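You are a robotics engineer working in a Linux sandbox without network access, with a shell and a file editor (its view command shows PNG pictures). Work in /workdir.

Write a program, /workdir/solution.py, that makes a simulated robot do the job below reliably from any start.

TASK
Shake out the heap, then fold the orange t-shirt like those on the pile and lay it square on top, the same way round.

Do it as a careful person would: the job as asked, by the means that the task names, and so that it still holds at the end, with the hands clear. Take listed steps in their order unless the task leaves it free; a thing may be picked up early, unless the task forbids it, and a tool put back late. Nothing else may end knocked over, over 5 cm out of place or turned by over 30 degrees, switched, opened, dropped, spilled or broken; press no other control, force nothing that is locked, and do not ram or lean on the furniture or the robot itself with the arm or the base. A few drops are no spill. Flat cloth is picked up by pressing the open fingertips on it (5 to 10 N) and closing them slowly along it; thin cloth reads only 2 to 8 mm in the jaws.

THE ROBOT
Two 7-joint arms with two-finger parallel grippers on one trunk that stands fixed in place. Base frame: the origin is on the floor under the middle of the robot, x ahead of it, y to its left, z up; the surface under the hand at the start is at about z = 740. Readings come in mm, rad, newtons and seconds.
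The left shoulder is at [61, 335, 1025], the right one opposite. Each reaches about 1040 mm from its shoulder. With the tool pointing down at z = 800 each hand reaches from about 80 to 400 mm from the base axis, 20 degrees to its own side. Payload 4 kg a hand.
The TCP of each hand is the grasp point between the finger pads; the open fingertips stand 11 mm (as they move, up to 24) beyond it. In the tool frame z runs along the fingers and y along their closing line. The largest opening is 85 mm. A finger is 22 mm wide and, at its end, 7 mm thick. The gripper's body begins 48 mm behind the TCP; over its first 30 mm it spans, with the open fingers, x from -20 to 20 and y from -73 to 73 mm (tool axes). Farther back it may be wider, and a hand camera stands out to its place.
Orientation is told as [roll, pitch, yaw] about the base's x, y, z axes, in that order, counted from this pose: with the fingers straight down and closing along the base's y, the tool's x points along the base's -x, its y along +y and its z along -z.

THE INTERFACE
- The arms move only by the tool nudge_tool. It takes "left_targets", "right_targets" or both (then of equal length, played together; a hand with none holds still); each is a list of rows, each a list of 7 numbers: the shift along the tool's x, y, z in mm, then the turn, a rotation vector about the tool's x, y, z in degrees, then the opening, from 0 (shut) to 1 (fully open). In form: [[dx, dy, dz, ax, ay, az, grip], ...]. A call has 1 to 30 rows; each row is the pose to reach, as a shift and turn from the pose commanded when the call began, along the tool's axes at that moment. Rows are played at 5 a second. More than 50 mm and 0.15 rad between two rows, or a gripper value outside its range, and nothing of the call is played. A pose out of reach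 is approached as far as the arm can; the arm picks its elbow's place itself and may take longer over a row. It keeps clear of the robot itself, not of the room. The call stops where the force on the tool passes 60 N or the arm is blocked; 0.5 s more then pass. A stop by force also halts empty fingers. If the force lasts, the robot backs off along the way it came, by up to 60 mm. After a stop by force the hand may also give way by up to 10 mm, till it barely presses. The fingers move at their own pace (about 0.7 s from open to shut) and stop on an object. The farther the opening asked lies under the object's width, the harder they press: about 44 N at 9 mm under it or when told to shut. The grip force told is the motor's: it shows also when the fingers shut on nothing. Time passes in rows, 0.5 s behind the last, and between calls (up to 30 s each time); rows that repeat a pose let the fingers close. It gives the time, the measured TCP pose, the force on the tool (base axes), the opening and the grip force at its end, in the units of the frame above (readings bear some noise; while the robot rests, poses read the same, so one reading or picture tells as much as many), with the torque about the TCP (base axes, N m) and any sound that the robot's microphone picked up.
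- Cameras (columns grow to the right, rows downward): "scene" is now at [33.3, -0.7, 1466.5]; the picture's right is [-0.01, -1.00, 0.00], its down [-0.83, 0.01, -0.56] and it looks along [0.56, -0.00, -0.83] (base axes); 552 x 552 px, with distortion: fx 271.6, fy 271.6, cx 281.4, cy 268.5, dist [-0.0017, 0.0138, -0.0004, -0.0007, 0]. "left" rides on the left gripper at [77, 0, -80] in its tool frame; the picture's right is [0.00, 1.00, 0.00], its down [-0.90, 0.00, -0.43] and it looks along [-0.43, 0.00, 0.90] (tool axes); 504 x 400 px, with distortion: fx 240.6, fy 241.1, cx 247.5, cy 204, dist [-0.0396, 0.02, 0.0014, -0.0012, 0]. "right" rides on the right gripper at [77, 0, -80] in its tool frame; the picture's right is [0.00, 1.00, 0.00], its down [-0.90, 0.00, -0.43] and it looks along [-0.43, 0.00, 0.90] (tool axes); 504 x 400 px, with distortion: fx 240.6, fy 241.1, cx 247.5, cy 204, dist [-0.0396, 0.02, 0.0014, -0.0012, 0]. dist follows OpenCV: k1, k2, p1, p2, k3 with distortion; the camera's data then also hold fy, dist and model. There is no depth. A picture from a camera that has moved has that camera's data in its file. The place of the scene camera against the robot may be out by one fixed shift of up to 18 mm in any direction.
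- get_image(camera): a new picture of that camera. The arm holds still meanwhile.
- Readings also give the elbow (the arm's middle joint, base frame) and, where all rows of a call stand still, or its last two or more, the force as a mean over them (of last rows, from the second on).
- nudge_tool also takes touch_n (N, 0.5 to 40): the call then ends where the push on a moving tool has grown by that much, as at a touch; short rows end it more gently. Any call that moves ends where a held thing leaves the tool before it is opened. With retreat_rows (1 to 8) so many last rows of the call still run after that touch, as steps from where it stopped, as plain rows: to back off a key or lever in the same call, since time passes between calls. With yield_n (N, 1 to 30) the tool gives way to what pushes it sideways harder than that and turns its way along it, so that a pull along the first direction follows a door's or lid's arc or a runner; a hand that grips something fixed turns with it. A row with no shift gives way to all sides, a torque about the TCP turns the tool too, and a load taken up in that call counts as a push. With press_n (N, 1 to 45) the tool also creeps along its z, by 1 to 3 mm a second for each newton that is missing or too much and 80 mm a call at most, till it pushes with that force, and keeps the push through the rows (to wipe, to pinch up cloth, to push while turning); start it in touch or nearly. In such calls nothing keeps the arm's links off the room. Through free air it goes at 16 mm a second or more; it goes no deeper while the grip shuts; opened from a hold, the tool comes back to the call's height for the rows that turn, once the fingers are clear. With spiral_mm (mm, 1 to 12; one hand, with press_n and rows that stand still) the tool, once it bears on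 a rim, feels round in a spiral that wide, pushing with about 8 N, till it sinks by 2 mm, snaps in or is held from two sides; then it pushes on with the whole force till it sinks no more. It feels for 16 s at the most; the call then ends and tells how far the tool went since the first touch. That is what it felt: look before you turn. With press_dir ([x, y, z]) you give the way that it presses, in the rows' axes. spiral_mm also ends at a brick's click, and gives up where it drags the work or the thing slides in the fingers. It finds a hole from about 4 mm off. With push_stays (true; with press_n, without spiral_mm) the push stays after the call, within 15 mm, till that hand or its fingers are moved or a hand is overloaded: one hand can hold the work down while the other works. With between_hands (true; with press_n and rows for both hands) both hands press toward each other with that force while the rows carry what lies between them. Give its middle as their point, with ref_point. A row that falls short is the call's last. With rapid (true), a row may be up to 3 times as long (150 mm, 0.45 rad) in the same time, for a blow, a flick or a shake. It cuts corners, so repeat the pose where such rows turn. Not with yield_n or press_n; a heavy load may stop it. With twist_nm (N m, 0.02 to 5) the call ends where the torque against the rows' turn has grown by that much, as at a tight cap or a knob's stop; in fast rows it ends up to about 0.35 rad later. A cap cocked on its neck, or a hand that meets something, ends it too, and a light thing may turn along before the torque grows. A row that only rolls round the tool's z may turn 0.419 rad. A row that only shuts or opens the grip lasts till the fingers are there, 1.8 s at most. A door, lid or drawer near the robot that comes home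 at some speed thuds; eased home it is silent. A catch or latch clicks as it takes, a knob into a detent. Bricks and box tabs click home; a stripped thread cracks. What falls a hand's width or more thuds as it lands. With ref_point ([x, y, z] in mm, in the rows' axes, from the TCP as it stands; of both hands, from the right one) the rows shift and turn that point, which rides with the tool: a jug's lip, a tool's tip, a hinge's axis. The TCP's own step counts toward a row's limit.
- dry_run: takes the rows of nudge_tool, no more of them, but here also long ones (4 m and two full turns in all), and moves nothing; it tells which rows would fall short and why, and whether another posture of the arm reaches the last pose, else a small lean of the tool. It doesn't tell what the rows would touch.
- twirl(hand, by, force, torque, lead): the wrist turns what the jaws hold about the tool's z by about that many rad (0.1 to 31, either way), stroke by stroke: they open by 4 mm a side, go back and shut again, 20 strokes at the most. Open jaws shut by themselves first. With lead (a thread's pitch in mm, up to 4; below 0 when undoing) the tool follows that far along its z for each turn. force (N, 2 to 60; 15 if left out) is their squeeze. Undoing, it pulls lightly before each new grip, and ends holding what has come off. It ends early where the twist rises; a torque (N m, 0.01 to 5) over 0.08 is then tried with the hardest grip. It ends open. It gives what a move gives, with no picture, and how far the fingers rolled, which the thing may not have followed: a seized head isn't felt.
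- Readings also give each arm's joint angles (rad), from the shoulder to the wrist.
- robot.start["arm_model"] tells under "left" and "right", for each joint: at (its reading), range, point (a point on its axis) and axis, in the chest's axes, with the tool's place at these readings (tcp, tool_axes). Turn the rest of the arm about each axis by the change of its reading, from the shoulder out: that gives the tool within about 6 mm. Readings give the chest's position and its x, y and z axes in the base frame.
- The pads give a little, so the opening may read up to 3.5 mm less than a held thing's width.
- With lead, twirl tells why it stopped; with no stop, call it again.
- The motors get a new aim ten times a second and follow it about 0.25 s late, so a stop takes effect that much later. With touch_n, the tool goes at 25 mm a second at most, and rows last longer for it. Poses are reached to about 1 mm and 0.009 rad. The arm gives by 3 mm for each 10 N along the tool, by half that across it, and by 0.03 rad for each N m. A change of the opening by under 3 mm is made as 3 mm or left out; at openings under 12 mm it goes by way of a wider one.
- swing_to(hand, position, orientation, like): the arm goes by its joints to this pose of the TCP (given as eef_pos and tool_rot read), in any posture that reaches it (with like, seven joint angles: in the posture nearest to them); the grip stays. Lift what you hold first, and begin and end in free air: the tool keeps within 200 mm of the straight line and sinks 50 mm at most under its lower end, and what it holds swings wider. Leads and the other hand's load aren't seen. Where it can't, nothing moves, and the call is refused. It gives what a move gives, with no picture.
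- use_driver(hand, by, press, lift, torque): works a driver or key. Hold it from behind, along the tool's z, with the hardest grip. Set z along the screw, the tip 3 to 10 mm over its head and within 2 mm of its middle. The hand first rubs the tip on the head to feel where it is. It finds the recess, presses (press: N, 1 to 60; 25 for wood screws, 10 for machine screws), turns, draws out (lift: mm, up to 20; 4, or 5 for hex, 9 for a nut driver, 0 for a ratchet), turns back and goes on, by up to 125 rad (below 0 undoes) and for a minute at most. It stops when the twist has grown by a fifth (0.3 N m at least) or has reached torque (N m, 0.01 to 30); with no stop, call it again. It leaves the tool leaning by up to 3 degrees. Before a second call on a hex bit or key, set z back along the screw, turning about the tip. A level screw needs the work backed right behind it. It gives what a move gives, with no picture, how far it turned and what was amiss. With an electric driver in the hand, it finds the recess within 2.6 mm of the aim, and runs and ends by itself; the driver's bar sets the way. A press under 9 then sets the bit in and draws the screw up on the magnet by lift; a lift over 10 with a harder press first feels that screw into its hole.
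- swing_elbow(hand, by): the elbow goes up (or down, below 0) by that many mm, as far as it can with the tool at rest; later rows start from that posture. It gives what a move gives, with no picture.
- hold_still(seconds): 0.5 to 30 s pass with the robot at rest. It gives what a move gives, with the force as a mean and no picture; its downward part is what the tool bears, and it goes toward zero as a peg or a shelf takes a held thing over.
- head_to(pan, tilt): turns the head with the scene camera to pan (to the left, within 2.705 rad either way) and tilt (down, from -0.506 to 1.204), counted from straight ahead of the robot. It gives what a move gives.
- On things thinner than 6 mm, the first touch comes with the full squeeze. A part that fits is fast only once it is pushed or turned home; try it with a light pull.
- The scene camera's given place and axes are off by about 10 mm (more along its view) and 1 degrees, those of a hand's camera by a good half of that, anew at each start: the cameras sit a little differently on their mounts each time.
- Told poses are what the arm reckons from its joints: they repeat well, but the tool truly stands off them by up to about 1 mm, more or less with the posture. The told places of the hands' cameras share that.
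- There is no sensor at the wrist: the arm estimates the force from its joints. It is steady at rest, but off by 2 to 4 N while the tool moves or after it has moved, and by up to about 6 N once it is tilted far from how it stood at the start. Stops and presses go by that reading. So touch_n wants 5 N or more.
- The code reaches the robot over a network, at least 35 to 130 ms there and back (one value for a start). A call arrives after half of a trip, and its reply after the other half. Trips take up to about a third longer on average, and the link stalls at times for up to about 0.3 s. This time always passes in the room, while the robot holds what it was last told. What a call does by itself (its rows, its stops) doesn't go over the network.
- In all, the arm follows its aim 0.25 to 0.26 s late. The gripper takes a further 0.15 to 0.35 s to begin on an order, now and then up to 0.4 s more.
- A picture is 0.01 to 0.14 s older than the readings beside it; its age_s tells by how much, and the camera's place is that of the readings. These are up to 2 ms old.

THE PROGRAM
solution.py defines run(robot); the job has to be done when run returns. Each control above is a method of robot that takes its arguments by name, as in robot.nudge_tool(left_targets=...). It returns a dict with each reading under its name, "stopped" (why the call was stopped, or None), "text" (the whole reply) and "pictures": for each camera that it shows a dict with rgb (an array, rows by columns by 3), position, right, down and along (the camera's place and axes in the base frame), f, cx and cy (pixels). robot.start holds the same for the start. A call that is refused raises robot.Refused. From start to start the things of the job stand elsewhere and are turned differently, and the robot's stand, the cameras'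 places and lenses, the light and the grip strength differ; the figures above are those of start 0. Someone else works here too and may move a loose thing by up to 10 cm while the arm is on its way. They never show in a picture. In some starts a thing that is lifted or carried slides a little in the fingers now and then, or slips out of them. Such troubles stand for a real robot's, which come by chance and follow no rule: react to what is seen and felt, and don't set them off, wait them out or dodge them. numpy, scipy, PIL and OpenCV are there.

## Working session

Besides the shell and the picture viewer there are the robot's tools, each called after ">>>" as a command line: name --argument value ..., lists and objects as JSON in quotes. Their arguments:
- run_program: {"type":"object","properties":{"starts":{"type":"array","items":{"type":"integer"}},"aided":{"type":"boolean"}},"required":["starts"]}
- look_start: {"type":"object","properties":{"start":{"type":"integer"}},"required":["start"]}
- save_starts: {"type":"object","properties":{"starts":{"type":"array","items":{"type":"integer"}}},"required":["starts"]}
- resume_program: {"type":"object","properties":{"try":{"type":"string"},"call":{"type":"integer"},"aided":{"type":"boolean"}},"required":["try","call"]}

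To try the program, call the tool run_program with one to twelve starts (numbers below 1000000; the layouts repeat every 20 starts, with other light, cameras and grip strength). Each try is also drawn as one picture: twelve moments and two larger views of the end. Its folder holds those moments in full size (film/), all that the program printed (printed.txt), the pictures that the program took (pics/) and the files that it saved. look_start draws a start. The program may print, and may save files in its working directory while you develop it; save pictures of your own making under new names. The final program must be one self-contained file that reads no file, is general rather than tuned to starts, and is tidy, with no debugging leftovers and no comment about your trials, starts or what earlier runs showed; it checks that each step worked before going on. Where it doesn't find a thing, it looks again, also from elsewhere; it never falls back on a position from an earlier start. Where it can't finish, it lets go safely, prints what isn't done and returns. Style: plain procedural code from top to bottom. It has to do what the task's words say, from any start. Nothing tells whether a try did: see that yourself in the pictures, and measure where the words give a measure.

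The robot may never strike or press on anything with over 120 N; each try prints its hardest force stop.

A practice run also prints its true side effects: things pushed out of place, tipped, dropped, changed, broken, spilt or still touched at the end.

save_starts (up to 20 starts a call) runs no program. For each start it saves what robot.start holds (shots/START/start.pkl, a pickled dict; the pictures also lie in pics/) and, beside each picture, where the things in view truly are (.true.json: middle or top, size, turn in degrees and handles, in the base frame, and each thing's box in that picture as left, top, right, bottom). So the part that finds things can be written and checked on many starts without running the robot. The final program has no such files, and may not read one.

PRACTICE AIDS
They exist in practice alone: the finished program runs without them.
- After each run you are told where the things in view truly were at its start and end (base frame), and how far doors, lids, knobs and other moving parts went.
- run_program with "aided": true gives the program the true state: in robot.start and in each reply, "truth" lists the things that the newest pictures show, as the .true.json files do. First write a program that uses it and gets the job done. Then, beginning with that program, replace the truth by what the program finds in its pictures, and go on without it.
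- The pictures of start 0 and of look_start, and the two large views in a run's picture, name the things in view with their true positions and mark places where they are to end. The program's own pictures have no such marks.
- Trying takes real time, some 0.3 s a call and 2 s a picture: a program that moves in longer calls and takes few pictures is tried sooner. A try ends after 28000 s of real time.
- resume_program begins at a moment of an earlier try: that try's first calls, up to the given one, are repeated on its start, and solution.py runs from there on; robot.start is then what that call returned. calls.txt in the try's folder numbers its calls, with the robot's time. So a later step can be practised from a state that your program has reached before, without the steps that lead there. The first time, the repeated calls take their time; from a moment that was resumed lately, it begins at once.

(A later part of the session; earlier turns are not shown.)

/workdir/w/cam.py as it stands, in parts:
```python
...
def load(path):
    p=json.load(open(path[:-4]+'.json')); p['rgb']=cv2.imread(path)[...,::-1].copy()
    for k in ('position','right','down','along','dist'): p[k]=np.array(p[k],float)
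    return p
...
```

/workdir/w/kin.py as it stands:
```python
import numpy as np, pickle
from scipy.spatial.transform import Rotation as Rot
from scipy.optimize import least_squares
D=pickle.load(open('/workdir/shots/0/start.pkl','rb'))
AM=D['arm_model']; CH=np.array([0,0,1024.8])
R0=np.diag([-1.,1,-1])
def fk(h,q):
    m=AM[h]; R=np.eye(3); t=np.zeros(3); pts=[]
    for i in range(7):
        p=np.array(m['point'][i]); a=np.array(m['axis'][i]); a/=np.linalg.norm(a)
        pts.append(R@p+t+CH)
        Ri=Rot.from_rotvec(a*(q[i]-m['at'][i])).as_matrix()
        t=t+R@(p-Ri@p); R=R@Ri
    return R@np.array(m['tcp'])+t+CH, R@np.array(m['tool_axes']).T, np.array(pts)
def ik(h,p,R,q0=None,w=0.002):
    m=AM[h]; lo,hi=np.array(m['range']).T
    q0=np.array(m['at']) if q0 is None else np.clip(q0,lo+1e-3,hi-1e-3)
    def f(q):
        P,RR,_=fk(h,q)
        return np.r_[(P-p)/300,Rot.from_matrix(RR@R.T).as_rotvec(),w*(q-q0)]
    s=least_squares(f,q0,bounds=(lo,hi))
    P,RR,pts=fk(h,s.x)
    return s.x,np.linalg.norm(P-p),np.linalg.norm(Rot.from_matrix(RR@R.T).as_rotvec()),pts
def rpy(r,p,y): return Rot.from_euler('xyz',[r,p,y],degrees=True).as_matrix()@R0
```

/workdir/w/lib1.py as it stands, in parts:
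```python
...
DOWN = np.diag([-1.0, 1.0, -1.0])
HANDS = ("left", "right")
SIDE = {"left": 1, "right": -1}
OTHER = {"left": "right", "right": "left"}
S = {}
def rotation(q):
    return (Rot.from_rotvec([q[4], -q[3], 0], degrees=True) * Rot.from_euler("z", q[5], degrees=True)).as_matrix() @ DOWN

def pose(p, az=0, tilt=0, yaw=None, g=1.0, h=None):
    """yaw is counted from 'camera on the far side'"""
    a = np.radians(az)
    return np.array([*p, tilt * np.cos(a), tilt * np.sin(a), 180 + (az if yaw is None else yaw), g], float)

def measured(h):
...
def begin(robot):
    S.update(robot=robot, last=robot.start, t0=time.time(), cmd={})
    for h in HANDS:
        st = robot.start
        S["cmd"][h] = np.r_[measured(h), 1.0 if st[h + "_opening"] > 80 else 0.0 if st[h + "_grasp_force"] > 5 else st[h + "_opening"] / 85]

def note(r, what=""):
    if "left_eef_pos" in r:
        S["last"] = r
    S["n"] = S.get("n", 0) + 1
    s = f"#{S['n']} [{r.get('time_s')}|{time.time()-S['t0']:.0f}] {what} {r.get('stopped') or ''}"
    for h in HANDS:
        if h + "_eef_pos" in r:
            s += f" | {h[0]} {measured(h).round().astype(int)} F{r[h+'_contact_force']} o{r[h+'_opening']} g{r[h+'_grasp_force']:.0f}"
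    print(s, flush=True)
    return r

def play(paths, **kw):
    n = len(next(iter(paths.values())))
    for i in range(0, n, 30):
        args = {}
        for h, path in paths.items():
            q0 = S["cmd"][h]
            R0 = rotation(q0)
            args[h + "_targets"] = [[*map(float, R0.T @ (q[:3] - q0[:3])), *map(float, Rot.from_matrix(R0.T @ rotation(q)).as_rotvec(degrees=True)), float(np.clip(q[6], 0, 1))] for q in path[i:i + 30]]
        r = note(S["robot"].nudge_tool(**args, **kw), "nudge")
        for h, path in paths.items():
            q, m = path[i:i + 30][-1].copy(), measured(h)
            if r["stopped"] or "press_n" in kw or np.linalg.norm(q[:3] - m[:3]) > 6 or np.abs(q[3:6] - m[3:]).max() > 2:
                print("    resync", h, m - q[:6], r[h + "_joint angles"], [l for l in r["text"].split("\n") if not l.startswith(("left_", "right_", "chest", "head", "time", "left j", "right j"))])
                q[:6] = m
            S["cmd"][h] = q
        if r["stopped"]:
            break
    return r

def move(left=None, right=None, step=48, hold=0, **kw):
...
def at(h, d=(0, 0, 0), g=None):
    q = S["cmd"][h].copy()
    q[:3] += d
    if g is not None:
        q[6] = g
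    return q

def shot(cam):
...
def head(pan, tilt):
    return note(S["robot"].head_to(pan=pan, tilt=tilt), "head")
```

View /workdir/w/t.png

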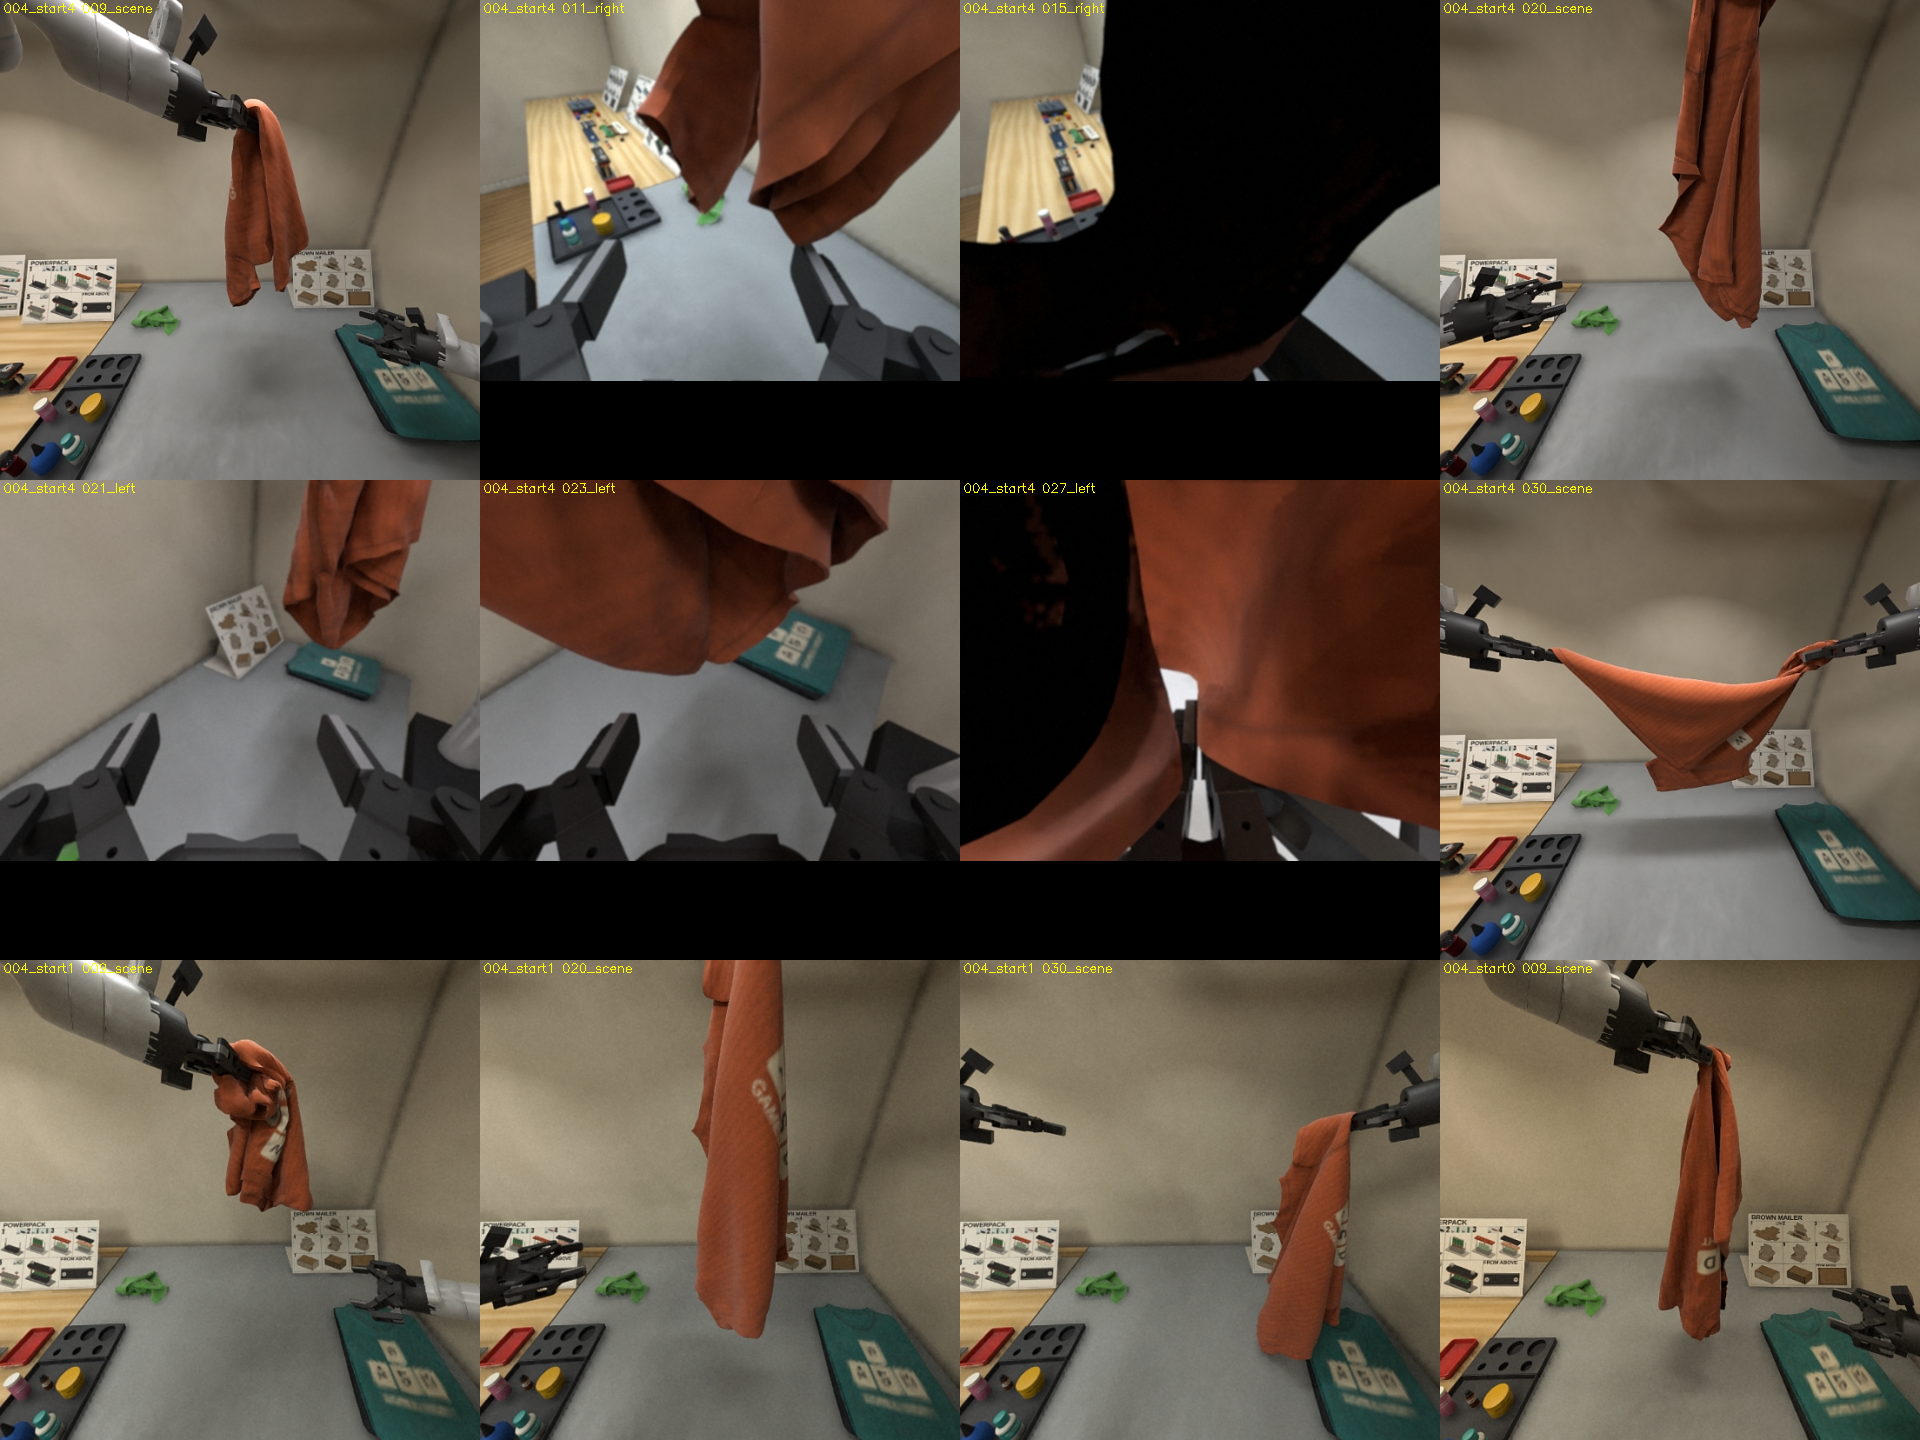

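```bash
cd /workdir/w; cat >> kin.py <<'E'
def fkj(h,q):
    m=AM[h]; R=np.eye(3); t=np.zeros(3); pts=[];axs=[]
    for i in range(7):
        p=np.array(m['point'][i]); a=np.array(m['axis'][i]); a/=np.linalg.norm(a)
        pts.append(R@p+t+CH); axs.append(R@a)
        th=q[i]-m['at'][i]; K=np.array([[0,-a[2],a[1]],[a[2],0,-a[0]],[-a[1],a[0],0]])
        Ri=np.eye(3)+np.sin(th)*K+(1-np.cos(th))*K@K
        t=t+R@(p-Ri@p); R=R@Ri
    P=R@np.array(m['tcp'])+t+CH; pts=np.array(pts); axs=np.array(axs)
    return P,R@np.array(m['tool_axes']).T,pts,np.vstack([np.cross(axs,P-pts).T/1000,axs.T])
def track(h,q,p,R,its=6,rest=None,k=0):
    q=np.array(q,float); lo,hi=np.array(AM[h]['range']).T
    for _ in range(its):
        P,RR,pts,J=fkj(h,q)
        e=np.r_[(p-P)/1000,Rot.from_matrix(R@RR.T).as_rotvec()]
        Ji=J.T@np.linalg.inv(J@J.T+1e-5*np.eye(6))
        dq=Ji@e
        if rest is not None: dq+=(np.eye(7)-Ji@J)@(k*(rest-q))
        q=np.clip(q+dq,lo,hi)
    return q
E
python3 -c "
from kin import *
np.set_printoptions(precision=3,suppress=True)
def go(h,q,p,R,n=10):
    P0,R0_,_=fk(h,q); rv=Rot.from_matrix(R@R0_.T).as_rotvec()
    for i in range(1,n+1): q=track(h,q,P0+(np.array(p)-P0)*i/n,Rot.from_rotvec(rv*i/n).as_matrix()@R0_)
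    return q
q=go('left',AM['left']['at'],[430,-70,950],rpy(0,0,0)); print(q,'real [0.555, 0.686, -0.501, 1.267, 0.325, 1.267, 2.084]')
print(go('right',AM['right']['at'],[420,-400,1100],rpy(0,0,0)),'real [-1.101, 0.318, -1.223, 1.524, 0.295, 1.508, 3.018]')
q=go('left',q,[430,-70,820],rpy(0,0,0));q=go('left',q,[430,0,1200],rpy(0,0,0));q=go('left',q,[500,50,1650],rpy(0,-90,-30),20);print(q,'real [0.225, -0.052, -0.34, 0.906, 0.068, 0.719, 3.07]')
d=pickle.load(open('../shots/1/start.pkl','rb'))
print(go('left',d['left_joint angles'],[450,-25,977],rpy(0,0,121)),'real [1.309, 0.771, 1.154, 1.326, -0.695, 1.471, 0.824]')
"
```

```text
[ 0.562  0.687 -0.492  1.265  0.32   1.266  2.088] real [0.555, 0.686, -0.501, 1.267, 0.325, 1.267, 2.084]
[-1.049  0.283 -1.126  1.521  0.255  1.499  3.054] real [-1.101, 0.318, -1.223, 1.524, 0.295, 1.508, 3.018]
[ 0.245 -0.055 -0.324  0.911  0.069  0.714  3.054] real [0.225, -0.052, -0.34, 0.906, 0.068, 0.719, 3.07]
[ 0.692  0.573 -0.077  1.297  0.043  1.273  0.261] real [1.309, 0.771, 1.154, 1.326, -0.695, 1.471, 0.824]
```

```bash
cd /workdir/w; cat > lib2.py <<'E'

import pickle
def arm(h, q):
    m = S["model"][h]
    R, t, pts, axs = np.eye(3), np.zeros(3), [], []
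    for p, a, d in zip(np.array(m["point"]), np.array(m["axis"]), q - np.array(m["at"])):
        pts.append(R @ p + t); axs.append(R @ a)
        Ri = Rot.from_rotvec(a / np.linalg.norm(a) * d).as_matrix()
        t, R = t + R @ (p - Ri @ p), R @ Ri
    P = R @ m["tcp"] + t
    J = np.vstack([np.cross(axs, P - np.array(pts)).T / 1000, np.array(axs).T])
    return P + [0, 0, 1025], R @ np.array(m["tool_axes"]).T, np.array(pts) + [0, 0, 1025], J

def posture(h, q, j3=0.0):
    R = rotation(q)
    w = q[:3] - 310 * R[:, 2] - [60, 330 * SIDE[h], 0]
    az = np.arctan2(w[1], w[0])
    j = np.array([-SIDE[h] * az, 0.5, j3, 1.3, 0, 1.2, -SIDE[h] * (np.radians(q[5] - 180) - az)])
    lo, hi = np.array(S["model"][h]["range"]).T
    for _ in range(60):
        P, RR, pts, J = arm(h, j)
        e = np.r_[(q[:3] - P) / 1000, Rot.from_matrix(R @ RR.T).as_rotvec()]
        J[:, 2] = 0
        d = J.T @ np.linalg.solve(J @ J.T + 1e-4 * np.eye(6), e)
        j = np.clip(j + d * min(1, 0.3 / max(np.abs(d).max(), 1e-9)), lo, hi)
    return j, np.abs(e).max(), pts[3]

def swing(h, q, j3=0.0):
    j, e, el = posture(h, q, j3)
    print("    posture", j.round(2).tolist(), round(e, 4), el)
    r = S["robot"].swing_to(hand=h, position=[float(v) for v in q[:3]], orientation=[float(v) for v in Rot.from_matrix(rotation(q) @ DOWN).as_euler("xyz")], like=[float(v) for v in j])
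    S["cmd"][h] = np.r_[q[:6], S["cmd"][h][6]]
    return note(r, "swing")

def project(p, P):
    d = np.asarray(P, float) - p["position"]
    z = d @ p["along"]
    z = np.where(z > 1, z, np.nan)
    x, y = d @ p["right"] / z, d @ p["down"] / z
    k1, k2, p1, p2, k3 = p["dist"]
    r2 = x * x + y * y
    s = 1 + r2 * (k1 + r2 * (k2 + r2 * k3))
    return np.stack([p["f"] * (x * s + 2 * p1 * x * y + p2 * (r2 + 2 * x * x)) + p["cx"], p["fy"] * (y * s + p1 * (r2 + 2 * y * y) + 2 * p2 * x * y) + p["cy"]], -1)

GX, GY = np.meshgrid(np.arange(1000, 100, -2.0), np.arange(750, -850, -2.0), indexing="ij")

def top(p, z=745):
    uv = np.nan_to_num(project(p, np.stack([GX, GY, GX * 0 + z], -1)), nan=-1).astype(np.float32)
    return cv2.remap(p["rgb"], uv[..., 0], uv[..., 1], cv2.INTER_LINEAR)

def orange(rgb):
    hsv = cv2.cvtColor(cv2.GaussianBlur(rgb, (3, 3), 0), cv2.COLOR_RGB2HSV)
    m = ((hsv[..., 0] >= 3) & (hsv[..., 0] <= 13) & (hsv[..., 1] > 130) & (hsv[..., 2] > 35)).astype(np.uint8)
    return cv2.morphologyEx(m, cv2.MORPH_OPEN, np.ones((3, 3), np.uint8))

def shirt_points(p):
    m = orange(top(p)) * ((GX > 200) & (GY < 600))
    n, lab, st, _ = cv2.connectedComponentsWithStats(m.astype(np.uint8))
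    k = 1 + st[1:, 4].argmax()
    return np.stack([GX[lab == k], GY[lab == k]], -1)
E
sed -i 's/S.update(robot=robot, last=robot.start, t0=time.time(), cmd={})/S.update(robot=robot, last=robot.start, t0=time.time(), cmd={}, model=robot.start.get("arm_model"))/' lib1.py
python3 - <<'E'
s=open('/workdir/w/lib1.py').read()
s=s.replace('''    print(s, flush=True)
    return r''','''    print(s, flush=True)
    if "left_eef_pos" in r:
        print("      J", r["left_joint angles"], r["right_joint angles"], "E", r["left_elbow"], r["right_elbow"])
    extra = [l for l in r["text"].split("\\n") if not l.startswith(("left_", "right_", "chest", "head", "time", "left j", "right j", "truth", "stops so", "hardest"))]
    if extra:
        print("      T", extra)
    return r''')
s=s.replace('''print("    resync", h, m - q[:6], r[h + "_joint angles"], [l for l in r["text"].split("\\n") if not l.startswith(("left_", "right_", "chest", "head", "time", "left j", "right j"))])''','''print("    resync", h, m - q[:6])''')
open('/workdir/w/lib1.py','w').write(s)
E
cat > e3.py <<'E'
TZ = 740
def hp(h, p, tilt=0, g=1.0, az=None, yaw=None):
    az = -SIDE[h] * 25 if az is None else az
    return pose(p, az, tilt, yaw=yaw, g=g)

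def pinch(qs, V):
    """qs: hand -> pose with xy; z is found by touch"""
    over = {h: np.r_[q[:2], TZ + 110, q[3:6], V["open"]] for h, q in qs.items()}
    low = {h: np.r_[q[:2], TZ + 34, q[3:6], V["open"]] for h, q in qs.items()}
    move(**over, step=110)
    move(**low)
    args = {h + "_targets": [[0, 0, 0, 0, 0, 0, V["open"]]] * 6 + [[0, 0, 0, 0, 0, 0, V["open"] * (1 - (i + 1) / V["n"])] for i in range(V["n"])] + [[0] * 7] * 2 for h in qs}
    note(S["robot"].nudge_tool(**args, press_n=V["press"]), "pinch")
    for h in qs:
        S["cmd"][h] = np.r_[measured(h)[:3], S["cmd"][h][3:6], 0]

def end_point(d):
    P = shirt_points(shot("scene"))
    s = P @ d
    return P[s > s.max() - 25].mean(0) - np.array(d) * 15

def kinematics():
    robot = S["robot"]
    print(robot.dry_run(left_targets=[[0, 0, 0, 0, 0, 100, 1], [-400, 0, 200, 0, 0, 0, 1], [-600, 0, 200, 0, 0, 0, 1]]))
    L, R = "left", "right"
    swing(L, hp(L, [450, 250, 1100])); swing(R, hp(R, [450, -250, 1100]))
    for a, b, st in [
        (hp(L, [450, 250, 1000], yaw=-90), hp(R, [450, -250, 1000], yaw=90), 48),
        (hp(L, [450, 250, 1000], yaw=0), hp(R, [450, -250, 1000], yaw=0), 140),
        (hp(L, [750, 330, 1400], 60), hp(R, [750, -330, 1400], 60), 110),
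        (hp(L, [260, 200, 900], 0), hp(R, [260, -200, 900], 0), 110),
        (hp(L, [260, 200, 900], 0, yaw=-90), hp(R, [260, -200, 900], 0, yaw=90), 110),
        (hp(L, [480, 50, 1550], 70), hp(R, [450, -300, 1000], 0), 110),
        (hp(L, [480, 350, 1200], 20), hp(R, [450, -100, 1000], 0), 110),
        (hp(L, [480, 300, 1100], 0), hp(R, [480, -50, 1550], 70), 110),
        (hp(L, [480, 300, 1100], 0), hp(R, [450, -200, 1000], 0), 110),
        (hp(L, [780, 300, 900], 30, az=0), hp(R, [260, 0, 900], 0, yaw=0), 110),
        (hp(L, [780, 300, 900], 30, az=0), hp(R, [260, 280, 900], 20, az=90, yaw=0), 48),
        (hp(L, [780, 0, 950], 30, az=0), hp(R, [260, -50, 950], 0, yaw=0), 48),
        (hp(L, [500, 200, 950], 0, az=0), hp(R, [500, -200, 950], 0, yaw=0), 110),
        (hp(L, [320, -380, 1150], 45, az=-70), hp(R, [320, -600, 1150], 20, az=-40), 110),
        (hp(L, [650, -410, 830], 68, az=-52), hp(R, [650, -630, 830], 20, az=-20), 48),
        (hp(L, [500, 200, 1000], 0, az=0), hp(R, [500, -300, 1000], 0, yaw=0), 110),
    ]:
        print("GOAL", a, b)
        move(left=a, right=b, step=st)
        if a[1] < -400 or b[1] > 200:
            shot("scene")
    note(robot.swing_elbow(hand="left", by=-60), "elbow")
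    note(robot.swing_elbow(hand="left", by=200), "elbow")
    head(-1.2, 0.3); shot("scene")

def run(robot):
    begin(robot)
    key = round(robot.start["left_eef_pos"][0])
    if key == 436:
        return kinematics()
    V = {449: dict(open=1.0, n=8, press=8, yaw=0, off=(0, 0)), 441: dict(open=0.6, n=6, press=7, yaw=0, off=(50, 50)), 408: dict(open=0.6, n=6, press=7, yaw=90, off=(0, 0)),
         452: dict(open=0.45, n=4, press=9, yaw=0, off=(-50, 0)), 446: dict(open=0.8, n=6, press=6, yaw=90, off=(30, -50)), 432: dict(open=0.6, n=3, press=9, yaw=0, off=(-50, -50)),
         430: dict(open=0.6, n=10, press=5, yaw=0, off=(-60, 40))}[key]
    print(V)
    L, R = "left", "right"
    c = np.array([t for t in robot.start["truth"] if "orange" in t["name"]][0]["centre"])[:2] + V["off"]
    swing(L, hp(L, [450, 300, 1100])); swing(R, hp(R, [*c, 1000]))
    head(0, 0.9)
    move(right=hp(R, [*c, 800]))
    move(right=at(R, g=0))
    move(right=[hp(R, [470, 0, 1150], 0, 0), hp(R, [480, 60, 1520], 65, 0)], step=120, hold=2)
    shot("scene")
    z = min(k[2] for k in S["truth"]["own_corners"] + [S["truth"]["neck"]]) - TZ
    move(right=[hp(R, [480, 60, 1520 - z], 40, 0), hp(R, [480, -260, 1520 - z - 200], 15, 0)], step=70)
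    p = end_point([0, 1])
    pinch({L: hp(L, [*p, 0], yaw=-V["yaw"])}, V)
    shot(L)
    move(left=hp(L, [480, 0, 1200], 10, 0), right=hp(R, [480, -250, 1200], 10, 0), step=110)
    move(right=at(R, g=1))
    move(left=hp(L, [480, 0, 1560], 70, 0), right=hp(R, [450, -330, 1100]), step=120, hold=2)
    shot("scene")
    z = min(k[2] for k in S["truth"]["own_corners"] + [S["truth"]["neck"]]) - TZ
    move(left=[hp(L, [480, 0, 1560 - z], 55, 0), hp(L, [480, 340, 1560 - z - 220], 25, 0)], step=70)
    p = end_point([0, -1])
    pinch({R: hp(R, [*p, 0], yaw=V["yaw"])}, V)
    shot(R)
    move(left=hp(L, [720, 350, 1350], 55, 0), right=hp(R, [720, -250, 1350], 55, 0), step=110)
    move(left=at(L, (0, 60, 0)), right=at(R, (0, -60, 0)), step=10, touch_n=6)
    shot("scene")
    z = min(k[2] for k in S["truth"]["own_corners"] + [S["truth"]["neck"]]) - TZ
    yl, yr = S["cmd"][L][1], S["cmd"][R][1]
    move(left=[hp(L, [720, yl, 1350 - z], 40, 0), hp(L, [330, yl - 10, 960], 0, 0)], right=[hp(R, [720, yr, 1350 - z], 40, 0), hp(R, [330, yr + 10, 960], 0, 0)], step=60)
    p = end_point([1, 0])
    K = np.array(S["truth"]["own_corners"])
    d = {h: np.linalg.norm(K[2:] - S["cmd"][h][:3], axis=1).min() for h in HANDS}
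    keep = min(d, key=d.get); h = OTHER[keep]
    print("sleeve distances", d, "apex", p)
    move(**{h: hp(h, [330, 70 + SIDE[h] * 150, 900], 0, 0)})
    move(**{h: at(h, g=1)})
    p2 = end_point([1, 0])
    pinch({h: hp(h, [*p2, 0], yaw=-SIDE[h] * (90 - V["yaw"]))}, V)
    shot(h)
    move(left=hp(L, [780, 320, 1380], 60, 0), right=hp(R, [780, -180, 1380], 60, 0), step=110)
    move(left=at(L, (0, 80, 0)), right=at(R, (0, -80, 0)), step=10, touch_n=6)
    move(left=[at(L, (dx, 0, 0)) for dx in (-140, 0, -140, 0)], right=[at(R, (dx, 0, 0)) for dx in (-140, 0, -140, 0)], step=145, hold=2)
    shot("scene")
    z = min(k[2] for k in S["truth"]["own_corners"] + [S["truth"]["neck"]]) - TZ
    yl, yr = S["cmd"][L][1], S["cmd"][R][1]
    move(left=[hp(L, [780, yl, 1380 - z], 50, 0), hp(L, [400, yl, 900], 10, 0), hp(L, [270, yl, 800], 0, 0)], right=[hp(R, [780, yr, 1380 - z], 50, 0), hp(R, [400, yr, 900], 10, 0), hp(R, [270, yr, 800], 0, 0)], step=48)
    move(left=at(L, g=0.5), right=at(R, g=0.5))
    move(left=[at(L, (0, 0, 120)), hp(L, [600, 330, 1250], 20, az=0)], right=[at(R, (0, 0, 120)), hp(R, [600, -250, 1250], 20, az=0)], step=120)
    shot("scene"); shot(L); shot(R)
    print("real", time.time() - S["t0"])
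E
./mk lib1.py lib2.py e3.py; python3 - <<'E'
import sys; sys.path.insert(0,'/workdir')
from solution import *
d=pickle.load(open('/workdir/shots/0/start.pkl','rb'))
S['model']=d['arm_model']
np.set_printoptions(precision=2)
L,R=HANDS
for h,q in [(L,hp(L,[450,300,1100])),(R,hp(R,[450,-50,1000])),(R,hp(R,[480,60,1520],65)),(R,hp(R,[480,60,1200],40)),(R,hp(R,[480,-260,1000],15)),(L,hp(L,[480,0,1560],70)),(L,hp(L,[720,400,1350],55)),(L,hp(L,[780,400,1380],60)),(L,hp(L,[270,400,800],0)),(R,hp(R,[270,-250,800],0)),(L,hp(L,[330,400,960],0)),(L,hp(L,[700,0,760],0)),(L,hp(L,[650,-410,830],68,az=-52)),(R,hp(R,[650,-630,830],20,az=-20)),(R,hp(R,[320,-600,1150],20,az=-40)),(L,hp(L, [320, -380, 1150], 45, az=-70)),(L,hp(L,[600,330,1250],20,az=0))]:
    print(h,q,*posture(h,q))
P=shirt_points(d['pictures']['scene']); print(P.mean(0),len(P))
E
```

```text
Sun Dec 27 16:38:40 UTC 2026
left [ 450.  300. 1100.    0.   -0.  155.    1.] [ 0.07  0.19  0.    1.48 -0.    1.48  0.36] 2.138468407446459e-16 [ 138.44  329.62 1438.45]
right [ 450.  -50. 1000.    0.    0.  205.    1.] [ 0.62  0.44  0.    1.44 -0.    1.26 -0.18] 4.1756892725810093e-16 [ 210.08 -229.41 1405.07]
right [ 480.     60.   1520.     58.91   27.47  205.      1.  ] [ 1.02  0.21  0.    0.61  0.54  1.3  -0.43] 5.532181190672473e-16 [ 110.73 -257.81 1436.48]
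right [ 480.     60.   1200.     36.25   16.9   205.      1.  ] [ 0.9   0.18  0.    1.4   0.36  0.95 -0.58] 3.5633841063933925e-16 [ 110.18 -274.97 1439.19]
right [ 480.   -260.   1000.     13.59    6.34  205.      1.  ] [ 0.1   0.16  0.    1.87 -0.11  0.86  0.4 ] 4.0840340360185574e-16 [ 128.61 -328.47 1440.2 ]
left [ 480.      0.   1560.     63.44  -29.58  155.      1.  ] [ 0.92  0.09  0.    0.7   0.48  1.22 -0.36] 9.947598300641403e-17 [  86.58  304.02 1444.18]
left [ 720.    400.   1350.     49.85  -23.24  155.      1.  ] [-0.39  0.43  0.    0.75 -0.68  1.27  0.79] 4.547473508864641e-16 [ 219.32  401.93 1407.78]
left [ 780.    400.   1380.     54.38  -25.36  155.      1.  ] [-0.37  0.62  0.    0.38 -0.7   1.33  0.68] 3.410605131648481e-16 [ 287.05  423.64 1366.7 ]
left [270. 400. 800.   0.  -0. 155.   1.] [-0.33  0.37  0.    2.53  0.    0.22  0.76] 0.01873158893868694 [ 203.98  384.65 1416.62]
right [ 270. -250.  800.    0.    0.  205.    1.] [ 0.36  0.38  0.    2.53 -0.    0.22  0.08] 0.009951030184483657 [ 207.3  -280.57 1416.1 ]
left [330. 400. 960.   0.  -0. 155.   1.] [-0.26  0.04  0.    2.12 -0.    0.98  0.69] 3.4335823401282365e-16 [  76.51  339.92 1445.39]
left [700.   0. 760.   0.  -0. 155.   1.] [ 0.47  1.34  0.    0.39 -0.    1.41 -0.04] 2.2737367544323206e-16 [ 427.14  147.62 1119.92]
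left [ 650.   -410.    830.     41.86  -53.58  128.      1.  ] [ 0.89  1.31  0.    0.9   0.06 -0.25 -0.05] 4.583726238623096e-16 [ 319.74   17.   1132.84]
right [ 650.   -630.    830.     18.79   -6.84  160.      1.  ] [-0.5   0.82  0.    1.41 -0.09  0.57  0.22] 2.0650108475925787e-16 [ 327.99 -480.99 1312.18]
right [ 320.   -600.   1150.     15.32  -12.86  140.      1.  ] [-0.85 -0.11  0.    1.69 -0.06  1.22  0.16] 2.2737367544323206e-16 [  26.62 -299.99 1443.45]
left [ 320.   -380.   1150.     15.39  -42.29  110.      1.  ] [ 1.22  0.56  0.    1.05 -0.01  0.75  0.01] 4.780905976867933e-16 [ 142.51  122.48 1381.66]
left [ 600.  330. 1250.   20.    0.  180.    1.] [-0.    0.35  0.    0.83 -0.    1.62  0.  ] 3.410605131648481e-16 [ 203.89  335.83 1420.41]
[487.89 -62.76] 10921
```

```bash
cd /workdir/w; sed -i 's/\[650, -630, 830\]/[650, -610, 830]/; s/\[320, -600, 1150\]/[340, -580, 1150]/' e3.py; ./mk lib1.py lib2.py e3.py
```

```text
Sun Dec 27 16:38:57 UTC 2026
```

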